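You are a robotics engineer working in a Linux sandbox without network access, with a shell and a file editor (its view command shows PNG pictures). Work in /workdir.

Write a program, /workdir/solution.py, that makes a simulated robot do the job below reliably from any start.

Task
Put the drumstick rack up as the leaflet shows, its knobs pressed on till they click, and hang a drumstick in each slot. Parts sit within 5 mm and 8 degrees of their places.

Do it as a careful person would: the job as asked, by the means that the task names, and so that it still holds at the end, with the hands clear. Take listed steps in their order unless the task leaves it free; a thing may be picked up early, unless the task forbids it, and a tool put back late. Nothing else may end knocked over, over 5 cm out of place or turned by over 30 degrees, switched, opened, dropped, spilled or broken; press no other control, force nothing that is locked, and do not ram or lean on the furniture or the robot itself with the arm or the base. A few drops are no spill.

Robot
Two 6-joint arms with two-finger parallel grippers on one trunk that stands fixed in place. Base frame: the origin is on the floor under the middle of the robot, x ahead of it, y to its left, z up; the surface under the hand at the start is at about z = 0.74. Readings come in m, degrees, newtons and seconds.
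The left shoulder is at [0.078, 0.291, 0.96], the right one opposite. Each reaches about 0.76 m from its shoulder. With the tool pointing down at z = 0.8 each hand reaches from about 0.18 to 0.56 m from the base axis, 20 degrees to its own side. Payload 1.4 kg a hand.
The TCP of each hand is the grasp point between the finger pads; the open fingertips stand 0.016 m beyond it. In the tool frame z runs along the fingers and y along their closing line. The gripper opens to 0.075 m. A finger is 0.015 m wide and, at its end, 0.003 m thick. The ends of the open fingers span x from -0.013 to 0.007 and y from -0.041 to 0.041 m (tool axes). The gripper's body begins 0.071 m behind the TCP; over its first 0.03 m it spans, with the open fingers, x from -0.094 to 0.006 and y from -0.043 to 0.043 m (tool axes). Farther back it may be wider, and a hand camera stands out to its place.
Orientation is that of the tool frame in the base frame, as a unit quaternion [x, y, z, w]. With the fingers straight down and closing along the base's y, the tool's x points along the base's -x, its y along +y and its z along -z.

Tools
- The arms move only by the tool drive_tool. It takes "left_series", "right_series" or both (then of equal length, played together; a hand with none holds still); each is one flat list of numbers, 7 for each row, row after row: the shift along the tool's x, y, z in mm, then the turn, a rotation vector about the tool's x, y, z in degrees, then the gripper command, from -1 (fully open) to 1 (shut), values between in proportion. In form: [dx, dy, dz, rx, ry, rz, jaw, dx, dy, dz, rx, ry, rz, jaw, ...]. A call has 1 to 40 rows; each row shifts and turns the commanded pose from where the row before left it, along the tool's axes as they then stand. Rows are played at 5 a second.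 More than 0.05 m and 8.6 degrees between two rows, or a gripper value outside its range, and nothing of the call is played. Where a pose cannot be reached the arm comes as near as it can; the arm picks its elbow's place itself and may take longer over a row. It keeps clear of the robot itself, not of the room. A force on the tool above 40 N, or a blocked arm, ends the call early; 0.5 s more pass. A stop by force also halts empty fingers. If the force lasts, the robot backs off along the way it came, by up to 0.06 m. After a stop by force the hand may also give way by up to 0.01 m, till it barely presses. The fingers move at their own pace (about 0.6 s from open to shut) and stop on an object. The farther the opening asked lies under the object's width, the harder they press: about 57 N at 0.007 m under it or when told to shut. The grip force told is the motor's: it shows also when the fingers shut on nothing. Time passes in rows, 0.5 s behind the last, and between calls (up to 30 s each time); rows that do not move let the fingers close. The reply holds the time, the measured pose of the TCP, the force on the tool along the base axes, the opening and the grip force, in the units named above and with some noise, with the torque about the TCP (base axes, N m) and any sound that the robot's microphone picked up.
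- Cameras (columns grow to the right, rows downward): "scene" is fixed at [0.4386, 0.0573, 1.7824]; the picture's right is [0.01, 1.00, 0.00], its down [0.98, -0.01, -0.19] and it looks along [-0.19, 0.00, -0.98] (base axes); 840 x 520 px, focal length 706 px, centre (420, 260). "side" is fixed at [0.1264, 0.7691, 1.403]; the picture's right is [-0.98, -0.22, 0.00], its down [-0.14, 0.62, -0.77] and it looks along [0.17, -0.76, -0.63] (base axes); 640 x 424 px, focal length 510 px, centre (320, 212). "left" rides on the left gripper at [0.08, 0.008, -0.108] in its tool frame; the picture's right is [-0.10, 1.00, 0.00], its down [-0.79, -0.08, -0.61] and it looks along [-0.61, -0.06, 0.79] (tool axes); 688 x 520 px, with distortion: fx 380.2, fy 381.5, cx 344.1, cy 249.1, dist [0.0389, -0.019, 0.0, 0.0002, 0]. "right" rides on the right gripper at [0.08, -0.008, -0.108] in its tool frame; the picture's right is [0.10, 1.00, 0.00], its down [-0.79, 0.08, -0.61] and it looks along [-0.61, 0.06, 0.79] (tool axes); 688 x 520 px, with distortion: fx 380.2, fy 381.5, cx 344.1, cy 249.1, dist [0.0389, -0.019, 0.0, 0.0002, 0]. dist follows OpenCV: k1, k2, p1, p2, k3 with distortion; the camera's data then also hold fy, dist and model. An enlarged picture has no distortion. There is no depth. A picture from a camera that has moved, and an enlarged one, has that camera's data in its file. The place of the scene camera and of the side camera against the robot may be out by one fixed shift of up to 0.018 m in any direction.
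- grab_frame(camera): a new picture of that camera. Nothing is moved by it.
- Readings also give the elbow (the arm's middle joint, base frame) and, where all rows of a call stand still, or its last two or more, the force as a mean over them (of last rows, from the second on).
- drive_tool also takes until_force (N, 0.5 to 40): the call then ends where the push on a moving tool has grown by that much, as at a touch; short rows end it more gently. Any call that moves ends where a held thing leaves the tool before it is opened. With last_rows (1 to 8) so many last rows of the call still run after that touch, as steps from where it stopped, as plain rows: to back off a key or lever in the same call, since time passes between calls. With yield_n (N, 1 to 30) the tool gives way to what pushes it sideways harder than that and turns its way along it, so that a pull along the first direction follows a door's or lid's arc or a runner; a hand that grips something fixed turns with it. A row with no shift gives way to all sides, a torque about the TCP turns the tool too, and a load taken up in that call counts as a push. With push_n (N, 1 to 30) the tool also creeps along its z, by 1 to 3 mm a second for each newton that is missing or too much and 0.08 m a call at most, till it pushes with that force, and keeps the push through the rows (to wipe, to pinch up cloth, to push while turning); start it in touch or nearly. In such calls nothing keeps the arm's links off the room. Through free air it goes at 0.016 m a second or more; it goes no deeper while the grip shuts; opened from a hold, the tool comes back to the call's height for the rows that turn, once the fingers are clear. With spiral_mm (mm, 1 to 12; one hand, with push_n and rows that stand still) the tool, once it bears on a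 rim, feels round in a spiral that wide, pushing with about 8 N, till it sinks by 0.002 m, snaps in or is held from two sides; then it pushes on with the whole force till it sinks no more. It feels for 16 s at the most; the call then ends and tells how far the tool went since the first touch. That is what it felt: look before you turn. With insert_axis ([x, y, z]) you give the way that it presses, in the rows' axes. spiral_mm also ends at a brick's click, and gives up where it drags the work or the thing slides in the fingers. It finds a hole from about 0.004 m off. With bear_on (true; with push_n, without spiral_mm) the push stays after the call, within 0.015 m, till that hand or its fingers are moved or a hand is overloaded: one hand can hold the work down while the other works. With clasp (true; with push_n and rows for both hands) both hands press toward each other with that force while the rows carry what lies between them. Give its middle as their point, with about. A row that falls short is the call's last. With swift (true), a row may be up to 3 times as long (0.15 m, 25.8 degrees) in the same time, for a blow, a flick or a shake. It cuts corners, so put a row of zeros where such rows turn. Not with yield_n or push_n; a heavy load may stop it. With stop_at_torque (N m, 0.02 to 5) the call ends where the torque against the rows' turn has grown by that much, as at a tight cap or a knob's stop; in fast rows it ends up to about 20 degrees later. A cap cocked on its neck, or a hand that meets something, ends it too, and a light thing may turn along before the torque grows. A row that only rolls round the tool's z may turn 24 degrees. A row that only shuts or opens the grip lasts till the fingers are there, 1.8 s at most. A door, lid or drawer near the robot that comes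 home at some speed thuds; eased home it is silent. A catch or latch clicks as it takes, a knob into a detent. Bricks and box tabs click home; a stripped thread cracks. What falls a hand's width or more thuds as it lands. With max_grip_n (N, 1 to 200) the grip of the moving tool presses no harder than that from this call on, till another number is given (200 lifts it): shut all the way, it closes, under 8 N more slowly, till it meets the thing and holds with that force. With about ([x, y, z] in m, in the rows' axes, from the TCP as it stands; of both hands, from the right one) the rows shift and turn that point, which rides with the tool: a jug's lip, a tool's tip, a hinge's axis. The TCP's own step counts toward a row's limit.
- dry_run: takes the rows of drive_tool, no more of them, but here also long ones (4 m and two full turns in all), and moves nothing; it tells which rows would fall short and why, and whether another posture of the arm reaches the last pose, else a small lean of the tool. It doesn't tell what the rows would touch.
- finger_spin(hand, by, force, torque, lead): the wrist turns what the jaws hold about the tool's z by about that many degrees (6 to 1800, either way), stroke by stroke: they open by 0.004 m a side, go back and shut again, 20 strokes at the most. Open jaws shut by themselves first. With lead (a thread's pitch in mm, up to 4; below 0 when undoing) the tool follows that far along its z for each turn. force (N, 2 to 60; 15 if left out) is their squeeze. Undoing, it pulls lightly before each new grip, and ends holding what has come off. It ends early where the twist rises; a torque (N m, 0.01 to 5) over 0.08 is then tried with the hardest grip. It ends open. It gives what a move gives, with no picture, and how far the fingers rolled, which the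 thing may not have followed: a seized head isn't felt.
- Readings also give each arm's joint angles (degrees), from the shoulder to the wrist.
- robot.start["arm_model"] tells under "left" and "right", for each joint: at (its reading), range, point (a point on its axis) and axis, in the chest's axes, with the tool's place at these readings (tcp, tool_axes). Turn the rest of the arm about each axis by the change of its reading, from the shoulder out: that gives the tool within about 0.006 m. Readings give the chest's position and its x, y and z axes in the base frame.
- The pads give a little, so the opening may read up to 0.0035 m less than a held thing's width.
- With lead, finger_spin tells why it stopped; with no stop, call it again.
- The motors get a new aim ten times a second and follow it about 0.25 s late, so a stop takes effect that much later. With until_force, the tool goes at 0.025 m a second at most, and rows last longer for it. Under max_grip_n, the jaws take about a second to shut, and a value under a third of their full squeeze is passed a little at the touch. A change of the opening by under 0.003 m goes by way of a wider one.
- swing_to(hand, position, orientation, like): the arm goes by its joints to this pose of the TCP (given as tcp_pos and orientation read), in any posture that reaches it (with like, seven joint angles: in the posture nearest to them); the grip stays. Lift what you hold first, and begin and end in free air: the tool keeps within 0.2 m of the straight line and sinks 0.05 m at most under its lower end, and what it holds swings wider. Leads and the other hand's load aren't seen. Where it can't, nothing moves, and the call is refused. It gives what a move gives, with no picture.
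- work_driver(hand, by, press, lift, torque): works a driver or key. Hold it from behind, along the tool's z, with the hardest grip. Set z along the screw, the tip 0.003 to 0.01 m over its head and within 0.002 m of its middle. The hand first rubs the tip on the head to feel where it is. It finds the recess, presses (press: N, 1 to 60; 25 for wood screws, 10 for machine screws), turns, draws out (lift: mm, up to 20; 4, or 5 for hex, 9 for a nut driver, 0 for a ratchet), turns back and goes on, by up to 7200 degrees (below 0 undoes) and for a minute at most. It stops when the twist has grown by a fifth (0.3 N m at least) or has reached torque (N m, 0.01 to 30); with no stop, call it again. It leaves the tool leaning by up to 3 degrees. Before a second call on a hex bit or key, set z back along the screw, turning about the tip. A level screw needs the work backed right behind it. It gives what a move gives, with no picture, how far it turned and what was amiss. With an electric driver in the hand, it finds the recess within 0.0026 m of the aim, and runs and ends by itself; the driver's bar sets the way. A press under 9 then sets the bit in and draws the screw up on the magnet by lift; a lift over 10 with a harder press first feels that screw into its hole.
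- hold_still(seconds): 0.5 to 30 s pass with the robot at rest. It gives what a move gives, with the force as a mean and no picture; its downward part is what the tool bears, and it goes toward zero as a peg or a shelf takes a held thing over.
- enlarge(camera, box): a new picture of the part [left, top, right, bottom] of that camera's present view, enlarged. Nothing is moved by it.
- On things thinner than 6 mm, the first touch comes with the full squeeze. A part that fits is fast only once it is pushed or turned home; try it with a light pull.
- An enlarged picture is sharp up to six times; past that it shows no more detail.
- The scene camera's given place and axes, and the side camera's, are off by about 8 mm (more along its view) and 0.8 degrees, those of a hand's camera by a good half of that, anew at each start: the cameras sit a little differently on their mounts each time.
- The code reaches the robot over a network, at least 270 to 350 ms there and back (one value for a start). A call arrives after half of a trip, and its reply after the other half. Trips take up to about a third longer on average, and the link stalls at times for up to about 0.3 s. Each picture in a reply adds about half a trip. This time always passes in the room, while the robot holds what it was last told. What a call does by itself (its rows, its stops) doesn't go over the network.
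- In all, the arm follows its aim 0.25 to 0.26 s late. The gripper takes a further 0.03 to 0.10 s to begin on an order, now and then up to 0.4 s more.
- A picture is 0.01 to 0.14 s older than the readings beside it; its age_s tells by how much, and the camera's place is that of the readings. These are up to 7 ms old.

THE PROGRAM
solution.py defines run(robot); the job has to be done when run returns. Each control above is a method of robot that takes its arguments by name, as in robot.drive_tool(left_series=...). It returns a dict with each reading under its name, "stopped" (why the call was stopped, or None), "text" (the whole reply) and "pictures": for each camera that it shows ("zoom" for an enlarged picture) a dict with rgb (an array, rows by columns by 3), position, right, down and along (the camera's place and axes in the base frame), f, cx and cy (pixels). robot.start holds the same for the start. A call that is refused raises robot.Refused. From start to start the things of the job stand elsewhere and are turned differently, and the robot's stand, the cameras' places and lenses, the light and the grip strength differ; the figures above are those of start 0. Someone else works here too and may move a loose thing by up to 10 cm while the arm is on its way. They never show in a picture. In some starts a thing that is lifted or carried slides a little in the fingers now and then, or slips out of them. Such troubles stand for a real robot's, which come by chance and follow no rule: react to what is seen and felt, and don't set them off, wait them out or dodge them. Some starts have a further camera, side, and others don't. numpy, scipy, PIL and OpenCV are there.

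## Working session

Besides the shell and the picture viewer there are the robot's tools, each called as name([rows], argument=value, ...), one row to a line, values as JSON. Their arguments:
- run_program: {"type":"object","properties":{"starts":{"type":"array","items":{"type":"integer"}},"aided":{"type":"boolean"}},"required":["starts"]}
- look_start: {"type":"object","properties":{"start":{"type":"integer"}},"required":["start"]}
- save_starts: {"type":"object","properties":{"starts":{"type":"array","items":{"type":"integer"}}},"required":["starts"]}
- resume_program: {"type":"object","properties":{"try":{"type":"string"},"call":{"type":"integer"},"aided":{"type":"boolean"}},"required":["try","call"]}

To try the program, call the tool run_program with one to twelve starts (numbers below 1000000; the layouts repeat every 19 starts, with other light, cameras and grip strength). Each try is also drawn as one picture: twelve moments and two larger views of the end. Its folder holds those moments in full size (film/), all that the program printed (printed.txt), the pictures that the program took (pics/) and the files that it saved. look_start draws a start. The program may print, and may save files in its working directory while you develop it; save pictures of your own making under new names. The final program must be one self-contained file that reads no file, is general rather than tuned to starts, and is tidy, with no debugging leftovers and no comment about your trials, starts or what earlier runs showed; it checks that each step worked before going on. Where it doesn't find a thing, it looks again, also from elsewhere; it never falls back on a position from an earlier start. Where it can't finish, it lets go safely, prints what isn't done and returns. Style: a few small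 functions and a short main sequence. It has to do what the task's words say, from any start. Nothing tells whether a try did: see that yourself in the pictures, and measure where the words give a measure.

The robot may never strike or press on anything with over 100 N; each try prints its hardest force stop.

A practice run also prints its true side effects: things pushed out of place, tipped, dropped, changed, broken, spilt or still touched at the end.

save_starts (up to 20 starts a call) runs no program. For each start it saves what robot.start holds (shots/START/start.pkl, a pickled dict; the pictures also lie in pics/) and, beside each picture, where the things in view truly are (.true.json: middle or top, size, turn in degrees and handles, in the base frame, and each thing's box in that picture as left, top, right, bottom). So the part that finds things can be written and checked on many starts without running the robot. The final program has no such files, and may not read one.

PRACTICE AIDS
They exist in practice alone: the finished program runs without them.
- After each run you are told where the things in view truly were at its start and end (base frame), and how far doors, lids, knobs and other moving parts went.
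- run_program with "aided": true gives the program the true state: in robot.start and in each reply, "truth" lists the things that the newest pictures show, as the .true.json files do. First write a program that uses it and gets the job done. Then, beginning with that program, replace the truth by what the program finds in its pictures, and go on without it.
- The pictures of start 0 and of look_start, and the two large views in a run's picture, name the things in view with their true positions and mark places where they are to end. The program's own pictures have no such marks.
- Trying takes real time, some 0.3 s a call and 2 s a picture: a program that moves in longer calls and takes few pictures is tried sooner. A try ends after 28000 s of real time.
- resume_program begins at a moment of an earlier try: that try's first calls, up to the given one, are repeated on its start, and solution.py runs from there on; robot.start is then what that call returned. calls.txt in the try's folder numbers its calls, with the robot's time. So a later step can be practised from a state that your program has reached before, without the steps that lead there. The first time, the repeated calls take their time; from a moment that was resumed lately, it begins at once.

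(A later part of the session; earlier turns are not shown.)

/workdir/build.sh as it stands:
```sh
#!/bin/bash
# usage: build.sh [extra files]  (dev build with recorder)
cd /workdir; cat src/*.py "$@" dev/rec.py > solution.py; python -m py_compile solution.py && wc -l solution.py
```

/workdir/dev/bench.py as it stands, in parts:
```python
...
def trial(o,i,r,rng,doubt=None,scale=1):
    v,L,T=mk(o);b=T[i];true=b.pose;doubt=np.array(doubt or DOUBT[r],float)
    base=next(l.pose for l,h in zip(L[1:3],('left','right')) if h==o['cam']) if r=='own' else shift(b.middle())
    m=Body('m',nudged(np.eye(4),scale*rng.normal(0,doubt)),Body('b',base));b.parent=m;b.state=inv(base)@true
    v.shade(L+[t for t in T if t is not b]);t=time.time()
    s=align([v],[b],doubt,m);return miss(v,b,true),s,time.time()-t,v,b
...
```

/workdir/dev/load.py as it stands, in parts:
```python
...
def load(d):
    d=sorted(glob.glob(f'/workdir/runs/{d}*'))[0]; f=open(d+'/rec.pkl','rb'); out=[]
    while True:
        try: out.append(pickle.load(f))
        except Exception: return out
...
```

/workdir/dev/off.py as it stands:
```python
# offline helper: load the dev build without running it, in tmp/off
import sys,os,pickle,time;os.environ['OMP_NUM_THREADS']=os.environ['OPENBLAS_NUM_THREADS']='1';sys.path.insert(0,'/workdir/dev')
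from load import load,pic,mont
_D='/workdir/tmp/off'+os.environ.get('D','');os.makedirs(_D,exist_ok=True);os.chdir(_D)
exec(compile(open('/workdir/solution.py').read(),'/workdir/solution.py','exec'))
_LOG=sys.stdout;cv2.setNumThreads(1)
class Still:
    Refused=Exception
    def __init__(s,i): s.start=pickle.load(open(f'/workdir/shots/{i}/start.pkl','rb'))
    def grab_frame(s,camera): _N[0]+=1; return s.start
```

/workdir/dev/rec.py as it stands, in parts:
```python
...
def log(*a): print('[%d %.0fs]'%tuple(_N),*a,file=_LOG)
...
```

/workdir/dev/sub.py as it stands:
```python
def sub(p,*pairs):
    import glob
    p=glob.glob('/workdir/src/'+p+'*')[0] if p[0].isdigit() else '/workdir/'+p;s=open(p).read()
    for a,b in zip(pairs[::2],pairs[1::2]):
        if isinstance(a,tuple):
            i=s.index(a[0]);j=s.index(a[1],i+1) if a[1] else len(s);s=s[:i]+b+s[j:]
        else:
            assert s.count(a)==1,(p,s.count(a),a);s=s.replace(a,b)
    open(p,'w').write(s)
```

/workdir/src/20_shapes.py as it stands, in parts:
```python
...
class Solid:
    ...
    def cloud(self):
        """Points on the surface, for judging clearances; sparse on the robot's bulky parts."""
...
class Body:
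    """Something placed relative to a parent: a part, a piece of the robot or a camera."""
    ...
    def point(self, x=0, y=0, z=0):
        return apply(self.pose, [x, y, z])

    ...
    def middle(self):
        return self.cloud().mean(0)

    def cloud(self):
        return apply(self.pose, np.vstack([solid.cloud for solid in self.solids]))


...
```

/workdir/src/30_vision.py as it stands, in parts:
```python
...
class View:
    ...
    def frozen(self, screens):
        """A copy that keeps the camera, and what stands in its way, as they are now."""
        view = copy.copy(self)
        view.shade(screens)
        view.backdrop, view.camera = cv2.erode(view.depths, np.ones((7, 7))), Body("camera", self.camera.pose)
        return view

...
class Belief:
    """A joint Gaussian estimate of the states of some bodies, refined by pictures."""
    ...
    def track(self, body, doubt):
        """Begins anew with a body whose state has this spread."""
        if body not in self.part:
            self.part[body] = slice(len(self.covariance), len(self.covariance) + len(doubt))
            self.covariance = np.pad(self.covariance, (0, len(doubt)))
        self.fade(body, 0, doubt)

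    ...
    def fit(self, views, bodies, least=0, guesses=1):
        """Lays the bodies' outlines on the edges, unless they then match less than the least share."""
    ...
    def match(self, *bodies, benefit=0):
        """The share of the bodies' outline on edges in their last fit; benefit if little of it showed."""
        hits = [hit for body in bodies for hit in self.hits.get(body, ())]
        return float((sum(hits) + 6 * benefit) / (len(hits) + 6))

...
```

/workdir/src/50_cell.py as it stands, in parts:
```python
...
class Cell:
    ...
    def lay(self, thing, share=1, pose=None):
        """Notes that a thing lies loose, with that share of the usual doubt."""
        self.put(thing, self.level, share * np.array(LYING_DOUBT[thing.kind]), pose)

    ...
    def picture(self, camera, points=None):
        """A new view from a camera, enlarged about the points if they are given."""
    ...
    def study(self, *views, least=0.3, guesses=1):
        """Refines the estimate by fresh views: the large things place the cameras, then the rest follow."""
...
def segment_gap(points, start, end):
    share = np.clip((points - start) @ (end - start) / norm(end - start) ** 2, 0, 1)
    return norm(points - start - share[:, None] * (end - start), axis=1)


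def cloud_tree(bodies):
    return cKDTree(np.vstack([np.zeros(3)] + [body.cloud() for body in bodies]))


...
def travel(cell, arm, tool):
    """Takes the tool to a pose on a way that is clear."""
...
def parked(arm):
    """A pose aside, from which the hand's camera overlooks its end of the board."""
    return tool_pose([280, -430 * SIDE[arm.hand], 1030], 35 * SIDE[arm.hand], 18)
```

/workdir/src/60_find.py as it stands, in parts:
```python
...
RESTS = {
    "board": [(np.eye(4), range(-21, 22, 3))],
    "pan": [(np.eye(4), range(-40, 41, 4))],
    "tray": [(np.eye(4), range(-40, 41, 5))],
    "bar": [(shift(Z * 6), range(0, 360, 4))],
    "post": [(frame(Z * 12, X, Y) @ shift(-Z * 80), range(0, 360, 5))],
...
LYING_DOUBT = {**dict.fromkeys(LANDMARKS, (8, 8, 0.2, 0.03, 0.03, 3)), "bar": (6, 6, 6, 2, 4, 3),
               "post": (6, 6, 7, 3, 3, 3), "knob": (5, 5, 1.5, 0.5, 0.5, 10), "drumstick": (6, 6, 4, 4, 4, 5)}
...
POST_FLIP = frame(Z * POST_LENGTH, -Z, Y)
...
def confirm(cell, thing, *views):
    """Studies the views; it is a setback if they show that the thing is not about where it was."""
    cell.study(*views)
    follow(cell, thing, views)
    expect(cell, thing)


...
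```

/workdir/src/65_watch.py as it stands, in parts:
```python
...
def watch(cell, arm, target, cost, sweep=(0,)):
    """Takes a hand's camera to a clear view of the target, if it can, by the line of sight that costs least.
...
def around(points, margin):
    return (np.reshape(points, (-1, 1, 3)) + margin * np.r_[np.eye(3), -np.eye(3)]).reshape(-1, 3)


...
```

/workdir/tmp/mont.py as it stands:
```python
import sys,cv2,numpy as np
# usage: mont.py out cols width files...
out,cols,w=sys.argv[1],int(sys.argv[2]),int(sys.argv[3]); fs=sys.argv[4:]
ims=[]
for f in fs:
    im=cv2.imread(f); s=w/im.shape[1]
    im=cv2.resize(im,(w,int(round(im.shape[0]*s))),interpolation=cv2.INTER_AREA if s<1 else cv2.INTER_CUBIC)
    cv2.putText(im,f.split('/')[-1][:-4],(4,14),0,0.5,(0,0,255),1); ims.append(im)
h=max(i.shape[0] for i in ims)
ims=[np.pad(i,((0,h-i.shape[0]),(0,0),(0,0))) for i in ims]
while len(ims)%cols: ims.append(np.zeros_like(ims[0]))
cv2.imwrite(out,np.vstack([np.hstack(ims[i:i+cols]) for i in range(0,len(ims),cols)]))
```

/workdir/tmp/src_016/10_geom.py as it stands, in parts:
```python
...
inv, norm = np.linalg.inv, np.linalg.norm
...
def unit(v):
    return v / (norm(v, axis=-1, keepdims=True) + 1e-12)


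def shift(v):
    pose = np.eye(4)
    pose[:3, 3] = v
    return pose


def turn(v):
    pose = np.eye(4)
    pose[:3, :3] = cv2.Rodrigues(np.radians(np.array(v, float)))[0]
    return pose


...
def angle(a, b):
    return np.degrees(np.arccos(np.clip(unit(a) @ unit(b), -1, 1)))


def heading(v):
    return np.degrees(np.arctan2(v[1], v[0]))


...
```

```bash
cd /workdir; cp -r src tmp/src_018; grep -E "SETB|lies|\] grasp|\] post|\] knob|\] bar|\] pan|\] board|\] tray" runs/018_start100/log.txt | cut -c1-260 | head -30; echo; grep -h "lies" runs/018_*/log.txt | grep -v drum | grep -v "bar" | cut -c1-170 | awk 'NR%2==0' | head -40
```

```text
[4 8s] bar [(0.93, 280, 17, 753, ''), (0.42, 279, -36, 755, ''), (0.4, 281, 70, 755, ''), (0.13, 279, -89, 756, '')]
[4 8s] pan [(0.81, 427, 13, 754, ''), (0.63, 425, 13, 754, ''), (0.25, 254, 44, 754, ''), (0.03, 308, 261, 754, '')]
[7 8s]   study ['scene'] bar:0.95 pan:0.90 L[0.0, 0.0, 0.0] R[0.0, 0.0, 0.0] 0.3s
[7 8s]   study ['left'] bar:0.77 pan:0.84 L[-4.1, 6.8, 4.6] R[0.0, 0.0, 0.0] 0.9s
[7 8s]   study ['right'] bar:0.82 pan:0.83 L[1.6, 2.4, -0.5] R[-2.7, -9.4, 5.5] 0.2s
[7 8s] board [(0.77, 371, 41, 752, ''), (0.49, 369, -248, 752, ''), (0.41, 371, 127, 752, ''), (0.4, 372, 191, 752, '')]
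[7 8s] bar [(0.96, 275, 20, 759, 'K'), (0.8, 275, 20, 759, ''), (0.44, 275, -33, 759, ''), (0.41, 276, 73, 759, ''), (0.26, 273, -93, 764, '')]
[7 8s] pan [(1.03, 421, 19, 752, 'K'), (0.86, 421, 19, 752, ''), (0.05, 419, -111, 752, ''), (-0.13, 447, 286, 752, ''), (-0.15, 300, 11, 752, '')]
[7 8s] tray [(0.92, 372, 330, 752, ''), (0.39, 408, 330, 752, ''), (0.3, 444, 330, 752, ''), (0.13, 494, 329, 752, '')]
[11 26s] board [(1.0, 370, 38, 754, 'K'), (0.85, 370, 38, 754, ''), (0.39, 370, 125, 754, ''), (0.38, 368, -230, 754, ''), (0.27, 369, -102, 754, '')]
[11 26s] pan [(1.05, 419, 18, 754, 'K'), (0.89, 419, 18, 754, ''), (-0.14, 295, 272, 754, ''), (-0.2, 425, 271, 754, ''), (-0.23, 419, 271, 754, '')]
[11 26s] tray [(1.13, 370, 329, 754, 'K'), (0.97, 370, 329, 754, ''), (0.21, 264, 329, 754, ''), (0.13, 441, 328, 754, ''), (-0.14, 363, -266, 754, '')]
[11 26s] bar [(1.01, 274, 19, 762, 'K'), (0.86, 274, 19, 762, ''), (0.4, 274, -34, 762, ''), (0.35, 274, 72, 762, ''), (0.16, 274, -87, 762, '')]
[11 26s] post [(0.66, 339, -277, 768, ''), (0.65, 339, -212, 769, ''), (0.58, 499, -214, 769, ''), (0.57, 497, -279, 771, ''), (0.2, 420, 168, 758, 'S'), (0.13, 418, -132, 758, 'S'), (0.11, 420, 168, 764, 'S')]
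[11 26s] knob [(0.84, 274, -316, 752, ''), (0.84, 258, -177, 753, ''), (0.71, 258, -177, 770, ''), (0.68, 274, -316, 769, ''), (0.47, 266, -310, 763, ''), (0.46, 265, -185, 763, ''), (-0.09, 472, 301, 756, '')]
[13 40s]      err post[-0.6, -4.5, -0.7] post[-0.7, -3.4, -0.3] knob[-2.1, -4.1, -1.7] drum[1.7, -2.3, 0.0] drum[-0.4, -2.0, 1.6] drum[1.4, -2.6, 0.9]
[24 68s] grasp 12.84705882352941 ('right', 'post', array([ 338.8 , -276.11,  770.16])) (array([ 0.,  0., 99.]), 12, 16, 0, -5, 8.5, 0)
[28 79s] lies post [(0.64, 92, -3), (0.74, 94, -177)] [165.83 -14.32 -11.16]
[28 79s] grasp 0 None None
[28 79s] grasp 0 None None
[28 79s] grasp 0 None None
[28 79s] grasp 0 None None
[28 79s] grasp 0 None None
[28 79s] grasp 0 None None
[28 79s] grasp 0 None None
[28 79s] grasp 0 None None
[28 79s] grasp 0 None None
[28 79s] grasp 0 None None
[28 79s] grasp 0 None None
[28 79s] grasp 0 None None

[40 157s] lies post [(0.58, 91, -1), (0.79, 95, -176)] [166.48 -15.7  -12.18]
[64 309s] lies post [(0.67, 92, -3), (0.75, 95, -175)] [166.43 -14.07 -11.07]
[88 462s] lies post [(0.65, 93, -3), (0.69, 93, -177)] [159.87 -12.11  -9.86]
[28 83s] lies post [(0.75, 90, 0), (0.59, 90, 179)] [-0.42  0.75  0.86]
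[138 334s] lies knob [(0.93, 0, 115), (0.89, 0, 94), (0.68, 180, 112), (0.53, 90, -62), (0.51, 90, 18)] [-0.14  0.12  0.06]
[28 79s] lies post [(0.68, 90, 1), (0.64, 90, -180)] [3.38 0.38 0.32]
[143 332s] lies knob [(0.92, 0, 5), (0.86, 0, 61), (0.59, 180, -25), (0.53, 90, 81), (0.52, 90, -84)] [-0.11 -0.   -0.05]
[198 480s] lies knob [(0.77, 0, 97), (0.8, 0, 104), (0.56, 180, 125), (0.45, 90, -86), (0.43, 90, -95)] [-0.1   0.87 -0.03]
[72 167s] lies post [(0.81, 90, 0), (0.68, 90, -180)] [-0.13  0.1  -0.23]
[169 426s] lies knob [(0.78, 0, 34), (0.73, 0, -77), (0.55, 180, 88), (0.51, 90, 94), (0.5, 90, -86)] [ 0.07 -3.73 -1.55]
[28 77s] lies post [(0.79, 90, 0), (0.64, 90, -180)] [-0.78  0.75  0.66]
[132 306s] lies knob [(0.78, 0, 163), (0.74, 0, 122), (0.53, 90, -108), (0.53, 180, 60), (0.47, 90, -100)] [ 0.11  0.48 -0.27]
[28 75s] lies post [(0.67, 90, 0), (0.52, 89, 179)] [-0.33  0.84  0.85]
[90 225s] lies post [(0.74, 90, 46), (0.6, 89, -133)] [ 1.48 -2.68  2.93]
[187 480s] lies knob [(0.74, 0, -79), (0.69, 0, -64), (0.56, 180, 132), (0.44, 90, -88), (0.42, 90, 92)] [ 0.05 -2.17 -0.91]
[28 77s] lies post [(0.59, 90, 0), (0.54, 92, -178)] [-0.34 -0.04  0.16]
[146 347s] lies knob [(0.65, 0, 108), (0.61, 0, 80), (0.49, 180, -85), (0.49, 90, -133), (0.47, 90, -132)] [-0.08  0.18 -0.01]
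[199 522s] lies knob [(0.87, 0, -95), (0.71, 0, -34), (0.46, 90, 128), (0.45, 90, 129), (0.42, 90, -140)] [ 0.1  -0.02  0.04]
[65 160s] lies post [(0.85, 90, 0), (0.67, 90, 180)] [-0.37  0.03 -0.19]
[160 418s] lies knob [(0.46, 0, 133), (0.46, 0, -55), (0.49, 90, 176), (0.48, 90, 176), (0.48, 90, -4)] [10.64  1.99  8.31]
[207 574s] lies knob [(0.93, 0, -5), (0.88, 0, -105), (0.6, 90, -165), (0.59, 180, -71), (0.57, 90, 19)] [ 0.16 -0.68 -0.31]
[71 163s] lies post [(0.83, 90, 0), (0.65, 90, 180)] [-0.15  0.04 -0.14]
[176 409s] lies knob [(0.95, 0, 115), (0.91, 0, 97), (0.69, 180, 126), (0.57, 90, -82), (0.57, 90, -75)] [-0.09  0.35 -0.2 ]
[66 180s] lies post [(0.82, 90, 0), (0.63, 90, -180)] [-1.36 -0.05 -0.22]
[159 429s] lies knob [(0.92, 0, 37), (0.88, 0, -83), (0.72, 90, 76), (0.71, 90, -104), (0.7, 90, 77)] [-0.42 -1.11 -1.16]
```

```bash
cd /workdir && cat dev/load.py dev/cell.py; grep -E "^\[2[4-8] " runs/018_start100/log.txt | grep -v "grasp 0" | cut -c1-230 | head -14; cat > tmp/p.py <<'EOF'
import sys;sys.path.insert(0,'/workdir/dev')
from load import load,pic,mont
import cv2,numpy as np
run=sys.argv[1];R=load(run)
ims=[]
for n in map(int,sys.argv[2:]):
    e=[e for e in R if e[1]==n and e[3] and e[3].get('pictures')][0]
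    p=list(e[3]['pictures'].values())[0]
    im=cv2.imdecode(p['rgb'],1) if p['rgb'].ndim<3 else p['rgb'][...,::-1]
    cv2.imwrite(f'/workdir/tmp/raw{n}.png',im)
EOF
python tmp/p.py 018_start100 27 28; python tmp/mont.py tmp/a.png 2 688 tmp/raw27.png tmp/raw28.png runs/018_start100/v027.jpg runs/018_start100/v028.jpg
```

```text
import pickle,cv2,numpy as np,glob
def load(d):
    d=sorted(glob.glob(f'/workdir/runs/{d}*'))[0]; f=open(d+'/rec.pkl','rb'); out=[]
    while True:
        try: out.append(pickle.load(f))
        except Exception: return out
def pic(r,name=None):
    p=dict(r['pictures'][name] if name else list(r['pictures'].values())[0])
    if p['rgb'].ndim<3: p['rgb']=cv2.imdecode(p['rgb'],1)[...,::-1].copy()
    return p
def mont(ims,cols,out='/workdir/tmp/a.png',w=None):
    if w: ims=[cv2.resize(i,(w,round(i.shape[0]*w/i.shape[1])),interpolation=cv2.INTER_AREA if w<i.shape[1] else cv2.INTER_CUBIC) for i in ims]
    H=max(i.shape[0] for i in ims);W=max(i.shape[1] for i in ims)
    ims=[np.pad(i,((0,H-i.shape[0]),(0,W-i.shape[1]),(0,0))) for i in ims]
    while len(ims)%cols: ims.append(np.zeros_like(ims[0]))
    cv2.imwrite(out,np.vstack([np.hstack(ims[i:i+cols]) for i in range(0,len(ims),cols)])[...,::-1])
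def ortho(ps,O,U,V,ur,vr,s=5,grid=10):
    u,v=np.meshgrid(np.arange(ur[0]*s,ur[1]*s)/s,np.arange(vr[0]*s,vr[1]*s)/s)
    X=np.array(O)+u[...,None]*np.array(U)/1e3+v[...,None]*np.array(V)/1e3
    out=np.zeros(u.shape+(3,),np.uint8)
    for p in ps:
        d=X-p['position'];z=d@p['along']
        a=(p['cx']-.5+p['f']*(d@p['right'])/z).astype('f4');b=(p['cy']-.5+p['f']*(d@p['down'])/z).astype('f4')
        H,W=p['rgb'].shape[:2];ok=(a>0)&(a<W-1)&(b>0)&(b<H-1)
        out[ok]=cv2.remap(p['rgb'],a,b,cv2.INTER_CUBIC)[ok]
    g=out.copy()
    for t in range(-500,500,grid):
        x=int((t-ur[0])*s);y=int((t-vr[0])*s)
        cv2.line(g,(x,0),(x,9999),(0,255,255));cv2.line(g,(0,y),(9999,y),(0,255,255))
    out=cv2.addWeighted(out,.7,g,.3,0)
    for t in range(-500,500,grid):
        x=int((t-ur[0])*s);y=int((t-vr[0])*s)
        cv2.putText(out,str(t),(x+1,10),0,.35,(0,0,255));cv2.putText(out,str(t),(1,y-1),0,.35,(0,0,255))
    return out
def lib(*pats):
    g={}
    for f in sorted(sum([glob.glob('/workdir/src/'+p+'*.py') for p in pats or ('',)],[])): exec(compile(open(f).read(),f,'exec'),g)
    return g
def overlay(view,bodies,k=1,others=(),crop=None):
    im=cv2.resize(np.clip(view.rgb,0,255).astype('u1'),None,fx=k,fy=k,interpolation=cv2.INTER_CUBIC)
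    D=view.depths({*bodies,*others})
    for b in bodies:
        for s in b.solids:
            P,px,n,d=view.contour(b,s)
            if not len(P): continue
            o=np.int32((px+3*n).round()); seen=D[o[:,1],o[:,0]]>d-8
            off,cl=view.nearest_edges(px,n,s.colour,1.5)
            hit=(cl>.08)&(abs(off)<.6+1.5*np.hypot(.5,s.slack*view.f/d))
            for p,h in zip(px[seen],hit[seen]): cv2.circle(im,tuple(np.int32(((p+.5)*k-.5)*16)),16,(0,255,0) if h else (0,0,255),-1,cv2.LINE_AA,4)
    return im
np.set_printoptions(precision=2,suppress=True,linewidth=170)
# offline: cell_of(run, stamp) restores a saved cell; parts(room,q) splits the clearance
exec(open('/workdir/dev/off.py').read())
import glob
def cell_of(run,stamp):
    R=load(run);r=[r for _,n,k,r in R if r and 'left_tcp_pos' in r and round(r['time_s']*10)==stamp][-1]
    f=glob.glob(f'/workdir/runs/{run}/cell_{stamp}.pkl');g=glob.glob;glob.glob=lambda p:f
    class Rb: start=r;Refused=Exception
    c=restore(Rb);glob.glob=g;c.casts={n:colour_cast(pic(R[0][3],n)['rgb']) for n in R[0][3]['pictures']};return c
def parts(self,q):
    links = self.arm.true_links(q)
    points, shoulder, elbow = self.points(links), links[0][:3, 3], links[2][:3, 3]
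    hand, (x, _, z) = points[:len(self.cloud)], (local := apply(self.to_board, points)).T
    th=self.things.query(points, distance_upper_bound=40)[0]
    P=dict(thf=th[:self.fine].min(),thb=th[self.fine:].min()-4,bo=box_gap(local, (-150, -440, -99), (150, 440, 0)).min(),pt=box_gap(points, *PEDESTAL).min() - 3,pr=box_gap(self.points(link_poses(self.arm.hand, q)), *PEDESTAL).min() - 7,
      lf=(0.866 * (150 - x) + 0.5 * (z + 8)).min(),ot=self.other.query(points[::2], distance_upper_bound=70)[0].min() - 25,
      ua=segment_gap(hand, shoulder, elbow).min() - 60,tu=segment_gap(hand, shoulder, shoulder - 130 * Z).min() - 65,jr=joint_room(q)/3)
    return {k:round(float(v),1) for k,v in P.items() if v<4}
[24 68s] SAVED call 24
[24 68s] grasp 12.84705882352941 ('right', 'post', array([ 338.8 , -276.11,  770.16])) (array([ 0.,  0., 99.]), 12, 16, 0, -5, 8.5, 0)
[24 68s] watch right from [ 12.47 146.82 135.23]
[26 79s]   study ['right'] boar:0.90 post:0.56 post:0.87 L[0.0, 0.0, 0.3] R[0.6, 0.3, 0.7] 0.7s
[28 79s] lies post [(0.64, 92, -3), (0.74, 94, -177)] [165.83 -14.32 -11.16]
[28 79s]   study ['scene'] boar:0.89 pan:0.90 post:0.91 L[0.1, -0.1, 0.0] R[0.2, 0.0, 0.0] 0.7s
[28 79s]   study ['right'] boar:0.91 post:0.79 post:0.81 L[0.0, -0.0, 0.0] R[-0.0, 0.0, 0.1] 0.6s
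[28 79s]      err post[5.4, -20.2, -16.6]
[28 79s] strayed? post 0.79 0.82 [ 1.82 -3.97 -3.64 -0.29 -0.29  0.33] 
[28 79s] SETBACK no post can be reached
```

View /workdir/tmp/a.png

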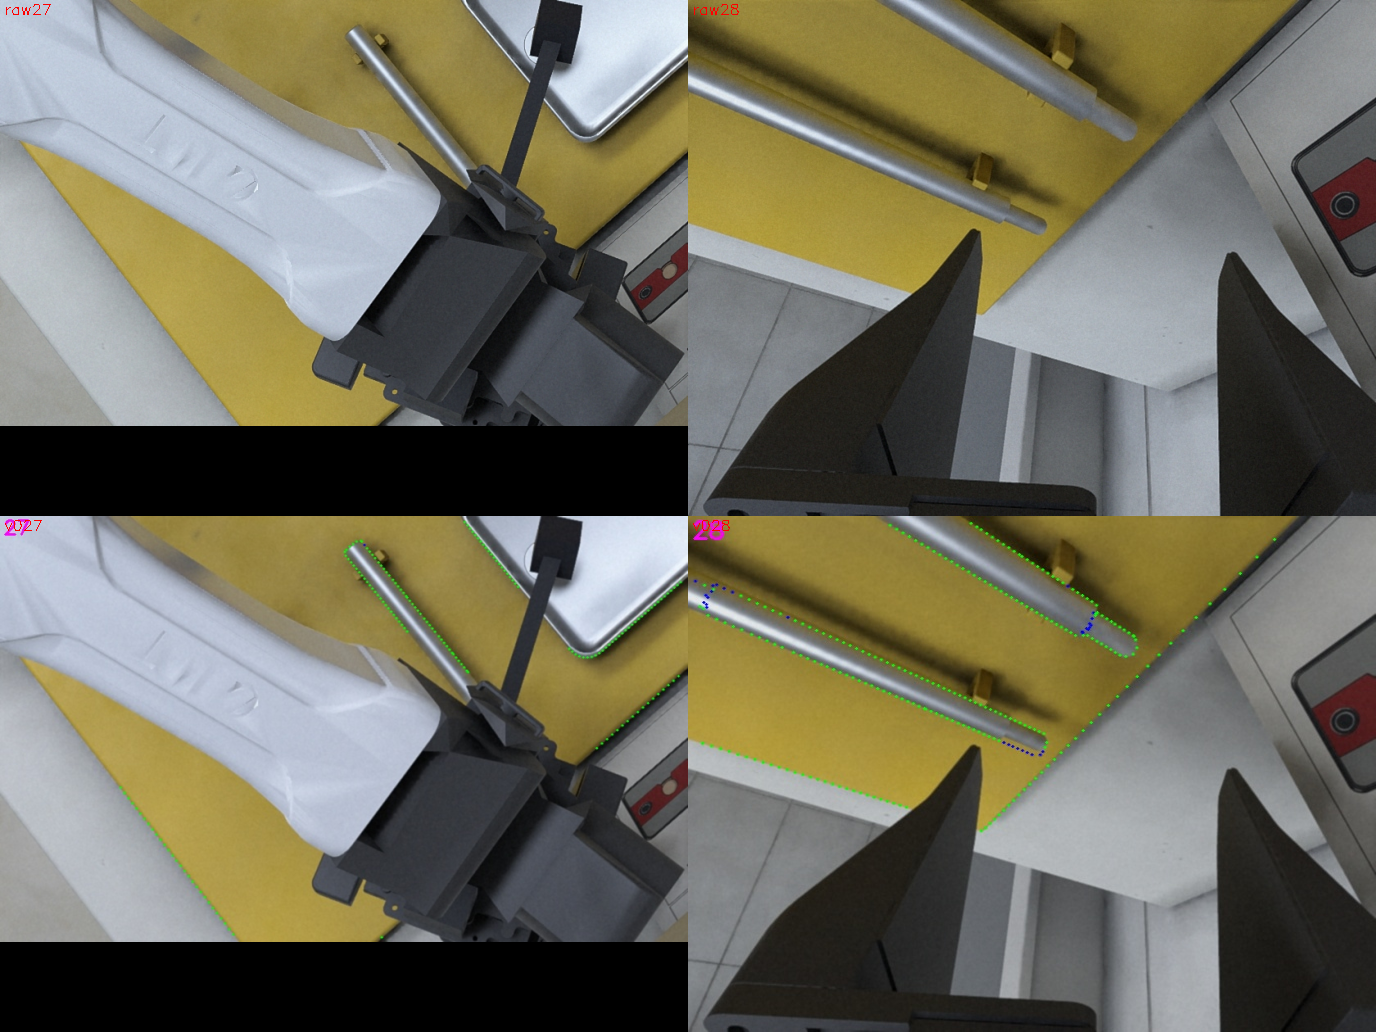

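```bash
cd /workdir && for r in 112 113; do grep -E "SETB|lies knob" runs/018_start$r/log.txt | cut -c1-200; echo; done; python tmp/p.py 018_start112 159 160;  cp tmp/raw159.png tmp/r1.png; cp tmp/raw160.png tmp/r2.png
```

```text
[146 347s] lies knob [(0.65, 0, 108), (0.61, 0, 80), (0.49, 180, -85), (0.49, 90, -133), (0.47, 90, -132)] [-0.08  0.18 -0.01]
[149 368s] SETBACK the knob is not where it should be
[162 424s] lies knob [(0.78, 0, 123), (0.74, 0, 85), (0.54, 180, 110), (0.43, 90, -76), (0.41, 90, -178)] [ 0.18 -0.34  0.14]
[199 522s] lies knob [(0.87, 0, -95), (0.71, 0, -34), (0.46, 90, 128), (0.45, 90, 129), (0.42, 90, -140)] [ 0.1  -0.02  0.04]
[284 765s] SETBACK the drumstick slipped out of the fingers
[343 933s] SETBACK the drumstick slipped out of the fingers

[141 338s] lies knob [(0.91, 0, 89), (0.87, 0, 70), (0.68, 180, 75), (0.55, 90, 79), (0.54, 90, -102)] [ 0.01  0.19 -0.1 ]
[160 418s] lies knob [(0.46, 0, 133), (0.46, 0, -55), (0.49, 90, 176), (0.48, 90, 176), (0.48, 90, -4)] [10.64  1.99  8.31]
[160 418s] SETBACK no knob can be reached
[173 483s] lies knob [(0.52, 0, -46), (0.48, 0, -35), (0.41, 90, -3), (0.41, 90, 177), (0.4, 90, 177)] [0.64 3.68 1.43]
[207 574s] lies knob [(0.93, 0, -5), (0.88, 0, -105), (0.6, 90, -165), (0.59, 180, -71), (0.57, 90, 19)] [ 0.16 -0.68 -0.31]
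Traceback (most recent call last):
  File "/workdir/tmp/p.py", line 7, in <module>
    e=[e for e in R if e[1]==n and e[3] and e[3].get('pictures')][0]
      ~~~~~~~~~~~~~~~~~~~~~~~~~~~~~~~~~~~~~~~~~~~~~~~~~~~~~~~~~~~^^^
IndexError: list index out of range
cp: cannot stat 'tmp/raw159.png': No such file or directory
cp: cannot stat 'tmp/raw160.png': No such file or directory
```

```bash
cd /workdir && grep -E "^\[14[4-9] " runs/018_start112/log.txt | cut -c1-200; grep -E "^\[1(5[6-9]|60) " runs/018_start113/log.txt | grep -v "grasp 0"| cut -c1-200 | head; python tmp/p.py 018_start113 159 160; python tmp/mont.py tmp/a.png 3 560 tmp/raw159.png tmp/raw160.png runs/018_start113/v173.jpg runs/018_start112/v146.jpg runs/018_start112/v148.jpg runs/018_start112/v149.jpg 2>&1 | tail -1; ls runs/018_start112/v14*
```

```text
[144 347s]   study ['right'] boar:0.41 pan:0.72 tray:0.71 bar:0.62 post:0.60 post:0.66 knob:0.45 drum:0.22 drum:0.45 drum:0.57 drum:0.54 drum:0.37 L[-0.0, -0.1, 0.3] R[0.3, -0.2, -0.2] 1.0s
[144 347s]      err pan[-1.3, -0.4, 2.9] bar[-1.8, -0.7, 3.3] yaw -90.0 tilt 0 (est 0) post[-0.8, -0.3, 2.9] yaw -4.0 tilt 0 (est 0) post[-1.8, -0.4, 3.0] yaw -18.0 tilt 0 (est 0) knob[-1.9, 0.0, 2.7]
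[146 347s] lies knob [(0.65, 0, 108), (0.61, 0, 80), (0.49, 180, -85), (0.49, 90, -133), (0.47, 90, -132)] [-0.08  0.18 -0.01]
[146 347s]   study ['scene'] boar:0.91 knob:0.77 L[0.0, 0.0, -0.0] R[-0.0, 0.0, -0.0] 0.5s
[146 347s]      err knob[-1.9, 0.1, 2.7]
[146 347s]   study ['right'] boar:0.79 knob:0.55 L[-0.0, 0.0, -0.0] R[-0.0, -0.0, -0.0] 0.4s
[146 347s]      err knob[-1.9, 0.1, 2.7]
[146 347s] strayed? knob 0.55 0.54 [-0.3   0.38 -0.14 -0.    0.03  0.27] 
[146 347s] grasp 8.222197725073261 ('left', 'knob', array([ 224.1 , -164.93,  756.68])) (array([ 0.,  0., 11.]), 22, 14, 45, -5, 9, 0)
[149 368s]   study ['left'] boar:0.80 pan:0.60 tray:0.57 L[-0.3, 0.0, 0.4] R[0.0, 0.0, 0.0] 0.5s
[149 368s]      err pan[-1.2, -0.4, 3.0]
[149 368s] strayed? knob 0.0 0.01 [0. 0. 0. 0. 0. 0.] 
[149 368s] SETBACK the knob is not where it should be
[156 414s] watch left from [ 62.46 320.03  96.31]
[158 418s]   study ['left'] boar:0.73 pan:0.71 tray:0.92 bar:0.52 post:0.72 post:0.53 knob:0.33 drum:0.71 drum:0.58 drum:0.71 drum:0.80 drum:0.63 knob:0.46 L[0.4, 1.1, 0.4] R[-0.1, -0.1, 0.1] 1.1s
[158 418s]      err pan[0.2, 1.1, 4.2] bar[-0.2, 0.6, 4.5] yaw -90.0 tilt 0 (est 0) post[1.0, 1.3, 4.1] yaw 0.0 tilt 0 (est 0) post[-0.6, 0.7, 4.0] yaw -33.0 tilt 0 (est 0) knob[-1.7, 1.4, 3.8] drum[1
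[160 418s] lies knob [(0.46, 0, 133), (0.46, 0, -55), (0.49, 90, 176), (0.48, 90, 176), (0.48, 90, -4)] [10.64  1.99  8.31]
[160 418s]   study ['scene'] boar:0.79 pan:0.92 tray:0.93 bar:0.94 post:0.57 drum:0.74 L[-0.1, 0.2, 0.0] R[-0.1, 0.1, 0.0] 0.4s
[160 418s]      err pan[0.3, 1.3, 4.2] bar[-0.2, 0.6, 4.6] yaw -90.0 tilt 0 (est 0) post[1.1, 1.7, 4.1] yaw 0.0 tilt 0 (est 0) drum[1.3, 1.1, 4.9]
[160 418s]   study ['left'] boar:0.71 tray:0.85 drum:0.67 drum:0.52 knob:0.53 L[0.1, 0.1, 0.1] R[0.1, -0.0, 0.1] 1.1s
[160 418s]      err drum[1.4, 1.0, 5.0] drum[2.1, 2.0, 4.2] knob[1.3, 3.6, 5.9]
[160 418s] strayed? knob 0.53 0.53 [-0.04 -0.11 -0.06 -0.    0.01  0.18] 
[160 418s] SETBACK no knob can be reached
AttributeError: 'NoneType' object has no attribute 'shape'
runs/018_start112/v140.jpg
runs/018_start112/v141.jpg
runs/018_start112/v144.jpg
runs/018_start112/v145.jpg
runs/018_start112/v146.jpg
runs/018_start112/v149.jpg
```

```bash
cd /workdir && grep -E "\] grasp" runs/018_start112/log.txt | grep knob | cut -c1-150 | head -5; grep -E "\] grasp" runs/018_start113/log.txt | grep knob | cut -c1-150 | head -9; python tmp/mont.py tmp/a.png 3 520 tmp/raw159.png tmp/raw160.png runs/018_start113/v160.jpg runs/018_start113/v173.jpg runs/018_start112/v146.jpg runs/018_start112/v149.jpg
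```

```text
[142 322s] grasp 7.811251189395626 ('left', 'knob', array([ 224.07, -165.04,  756.36])) (array([ 0.,  0., 11.]), 22, 14, 45, -5, 9, 0)
[146 347s] grasp 8.222197725073261 ('left', 'knob', array([ 224.1 , -164.93,  756.68])) (array([ 0.,  0., 11.]), 22, 14, 45, -5, 9, 0)
[158 402s] grasp 5.540561741227248 ('left', 'knob', array([ 271.03, -221.69,  756.81])) (array([ 0.,  0., 11.]), 22, 14, 300, 20, 9, 0)
[162 424s] grasp 5.682388195399563 ('left', 'knob', array([ 271.28, -221.64,  756.85])) (array([ 0.,  0., 11.]), 22, 14, 45, -20, 9, 0)
[199 522s] grasp 8.517646454747894 ('right', 'knob', array([ 363.2 , -321.5 ,  757.54])) (array([ 0.,  0., 11.]), 22, 14, 30, 0, 9, 0)
[137 318s] grasp 3.6135776443339775 ('left', 'knob', array([ 310.22, -271.06,  756.83])) (array([ 0.,  0., 11.]), 22, 14, 270, 37, 9, 0)
[141 338s] grasp 3.9015774073661245 ('left', 'knob', array([ 310.53, -270.65,  757.65])) (array([ 0.,  0., 11.]), 22, 14, 270, 37, 9, 0)
[141 338s] grasp 9.149456426774968 ('right', 'knob', array([ 310.53, -270.65,  757.65])) (array([ 0.,  0., 11.]), 22, 14, 75, 0, 9, 0)
[141 338s] grasp 8.6826074351056 ('left', 'knob', array([270.88, 176.38, 758.29])) (array([ 0.,  0., 11.]), 22, 14, 255, -8, 9, 0)
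[169 458s] grasp 6.132724458980373 ('left', 'knob', array([268.94, 176.33, 758.13])) (array([ 0.,  0., 11.]), 22, 14, 285, -8, 9, 0)
[173 483s] grasp 9.109333333333334 ('left', 'knob', array([269.61, 176.15, 760.74])) (array([ 0.,  0., 11.]), 22, 14, 255, -17, 9, 0)
[207 574s] grasp 6.941278272912022 ('right', 'knob', array([ 294.78, -343.73,  757.48])) (array([ 0.,  0., 11.]), 22, 14, 0, -8, 9, 0)
```

View /workdir/tmp/a.png

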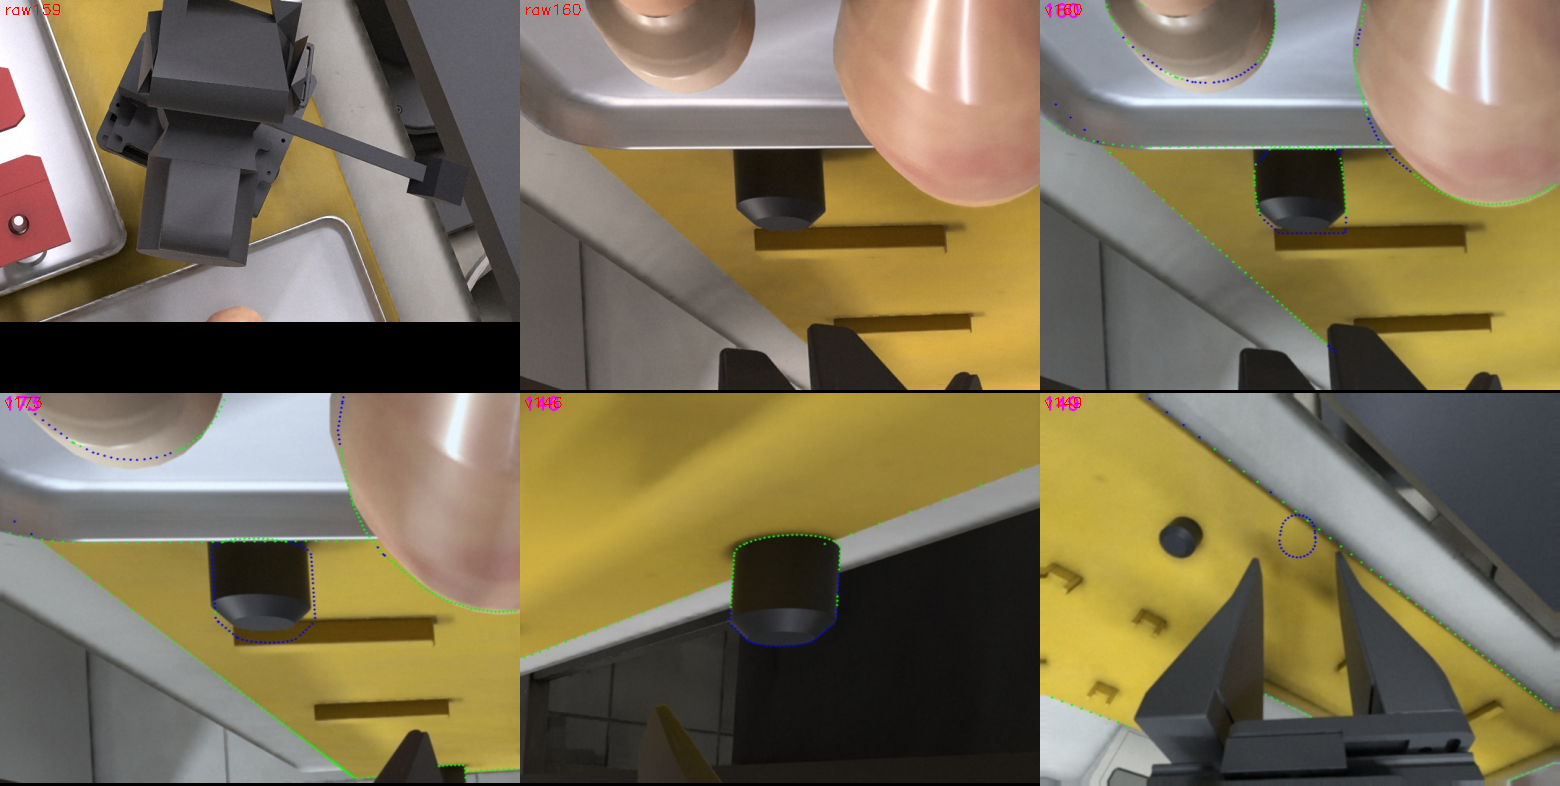

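```bash
cd /workdir && cat > tmp/e1.py <<'EOF'
import sys;sys.path.insert(0,'dev')
from sub import sub
sub('65',("def lies(thing):",None),'''def from_above(cell, thing):
    """A close view of a thing by the scene camera, once the arms have got out of its way."""
    for arm in cell.arms:
        if segment_gap(cloud_tree([arm, *arm.links]).data, thing.middle(), cell.scene.point()).min() < 120:
            travel(cell, arm, parked(arm))
    view = cell.picture(cell.scene, around(thing.cloud(), 20))
    cell.study(view)
    return view


def from_aside(cell, thing):
    """A close view of a thing by the nearer hand, from low down and across its length."""
    arm, slant = cell.left if thing.middle()[1] > 0 else cell.right, 72 if thing.kind == "knob" else 50
    watch(cell, arm, thing.middle() - 7 * Z,
          lambda sight: abs(angle(sight, Z) - slant) / 40 + norm(sight) / 1000 + abs(unit(sight) @ thing.axis) / 3)
    cell.study(cell.picture(arm.camera))
    return cell.picture(arm.camera, around(thing.cloud(), 20))


def lies(thing):
    """The poses that a loose thing could have where it is."""
    yield thing.pose
    if thing.kind == "post":
        yield thing.pose @ POST_FLIP
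    for rest, yaws in RESTS["knob"] * (thing.kind == "knob"):
        yield from (shift(thing.middle() - 10 * Z) @ turn(Z * yaw) @ rest for yaw in yaws)


def examine(cell, thing):
    """Looks closely at a loose thing, from above and from the side, to see just how it lies."""
    screens, trials = cell.limbs + [other for other in cell.things if other is not thing], []
    top, side = from_above(cell, thing).frozen(screens), from_aside(cell, thing)
    for pose in lies(thing):
        views, body, belief = [top.frozen([]), side.frozen(screens)], Body(thing.kind, pose), Belief()
        belief.track(body, LYING_DOUBT[thing.kind])
        belief.track(views[0].camera, (1.5, 1.5, 0, 0, 0, 0))
        belief.fit(views, [body])
        trials.append((belief.match(body) - 0.06 * (angle(body.axis, thing.axis) > 45), body))
    _, best = max(trials, key=lambda trial: trial[0])
    log("lies", thing.kind, [(round(float(m), 2), round(angle(b.axis, Z)), round(heading(b.axis))) for m, b in trials[:2] + sorted(trials[2:], key=lambda t: -t[0])[:3]], best.point() - thing.point())
    if norm(best.point() - thing.point()) > 2.5:
        cell.lay(thing, 0.2, best.pose)
    confirm(cell, thing, side)


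''')
sub('60',"        return thing, np.array(LYING_DOUBT[thing.kind])\n","        return thing, np.minimum(LYING_DOUBT[thing.kind], (8, 8, 2.5, 1.5, 1.5, 10))\n")
EOF
python tmp/e1.py && ./build.sh; for r in runs/018_*; do echo $r; grep -E "YES|reply" $r/log.txt | grep -v "heard': \['a snap" | cut -c1-190 | head -14; done | head -90
```

```text
1865 solution.py
runs/018_start100
[76 388s] strayed? post 0.62 0.81 [-0.89 -5.3  -4.57 -0.42 -0.87  0.83] YES
[88 462s] strayed? post 0.63 0.8 [ 8.05 -6.1  -4.82  0.11 -1.43  1.22] YES
runs/018_start104
[169 423s]    reply drive_tool {'heard': 'snap'}
[205 522s]    reply drive_tool {'heard': 'snap'}
[288 738s] strayed? drumstick 0.31 0.7 [-1.   -0.71  0.23  0.92  0.15 -1.54] YES
[347 875s] strayed? drumstick 0.58 0.71 [ 2.39  0.15 -1.23  0.08 -1.6   0.02] YES
runs/018_start106
[62 152s] strayed? post 0.52 0.74 [-2.76 -0.32 -4.85 -0.08  1.24 -0.18] YES
[189 467s]    reply drive_tool {'heard': 'snap'}
[198 480s] strayed? knob 0.68 0.88 [-0.43  1.25 -0.26 -0.02 -0.01 -0.08] YES
[224 552s]    reply drive_tool {'heard': 'snap'}
[306 765s] strayed? drumstick 0.28 0.74 [-0.54 -0.58  0.35  0.95 -0.01 -1.4 ] YES
[345 844s] strayed? drumstick 0.58 0.78 [-0.72  0.96 -0.45 -0.82 -0.76  0.66] YES
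runs/018_start107
[194 498s]    reply drive_tool {'heard': 'snap'}
[234 593s]    reply drive_tool {'heard': 'snap'}
[280 721s] strayed? drumstick 0.72 0.84 [ 0.88 -0.56  0.23  0.97  0.61  0.06] YES
[317 810s] strayed? drumstick 0.57 0.71 [-1.27 -0.03  0.65  1.01 -0.46 -0.15] YES
[352 888s] strayed? drumstick 0.6 0.78 [-0.68  1.11 -0.54 -0.92 -0.55  0.38] YES
runs/018_start108
[160 377s]    reply drive_tool {'heard': 'snap'}
[198 474s]    reply drive_tool {'heard': 'snap'}
[207 499s] strayed? drumstick 0.69 0.82 [-1.4   1.47  0.19 -1.31 -1.41 -0.53] YES
[272 656s]    reply drive_tool {'left hand out of reach, approached as far as the arm can': 'row 6 (row 6: joint 4 at its end (1 is at the shoulder); short by 0.005 m and 0.0 degrees)'}
[279 672s] strayed? drumstick 0.7 0.83 [ 0.94 -1.62  0.82  0.63  0.54 -1.44] YES
[317 758s] strayed? drumstick 0.34 0.75 [-0.1   1.56 -0.3  -0.93 -0.76  0.9 ] YES
runs/018_start110
[94 250s] strayed? post 0.0 0.86 [-20.71  19.58  -1.88  -1.31   1.12  -0.44] YES
[210 553s]    reply drive_tool {'heard': 'snap'}
[224 594s] strayed? knob 0.58 0.75 [ 0.31  0.76 -0.29 -0.01 -0.01 -0.76] YES
[247 645s]    reply drive_tool {'heard': 'snap'}
[294 771s] strayed? drumstick 0.63 0.77 [ 0.3  -0.03  0.56  1.07 -0.05 -0.79] YES
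[328 842s] strayed? drumstick 0.67 0.84 [-0.37  1.14 -0.54 -1.08 -1.66  0.06] YES
runs/018_start112
[190 507s]    reply drive_tool {'heard': 'snap'}
[226 586s]    reply drive_tool {'heard': 'snap'}
[284 765s]    reply drive_tool {'stopped': 'stopped in row 18 (left hand): the held thing left the tool; the commanded pose is now the measured one', 'stopped in row 18 (left hand)': 'the he
[343 933s]    reply drive_tool {'stopped': 'stopped in row 9 (left hand): the held thing left the tool; the commanded pose is now the measured one', 'stopped in row 9 (left hand)': 'the held
runs/018_start113
[198 559s]    reply drive_tool {'heard': 'snap'}
[236 661s]    reply drive_tool {'heard': 'snap'}
[323 924s] strayed? drumstick 0.48 0.71 [-1.08 -0.09  0.8   0.82  0.05 -0.27] YES
[361 1012s] strayed? drumstick 0.54 0.79 [-0.56  1.08 -0.54 -0.82 -0.51  0.63] YES
runs/018_start19
[167 396s]    reply drive_tool {'heard': 'snap'}
[204 479s]    reply drive_tool {'heard': 'snap'}
[286 718s] strayed? drumstick 0.55 0.69 [-0.88 -0.24  0.24  0.76 -0.35 -0.47] YES
[326 805s] strayed? drumstick 0.29 0.72 [-0.36  1.89 -0.96 -0.86 -0.57  1.53] YES
runs/018_start20
[139 366s] strayed? knob 0.71 0.92 [ 0.09  0.36 -0.14 -0.01  0.02  0.36] YES
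[183 498s]    reply drive_tool {'heard': 'snap'}
[229 591s]    reply drive_tool {'heard': 'snap'}
[277 713s] strayed? drumstick 0.61 0.9 [ 1.51 -2.13  0.9   0.9   0.99 -1.82] YES
[313 802s] strayed? drumstick 0.36 0.74 [-1.08  2.12 -0.9  -1.1  -0.83  1.15] YES
```

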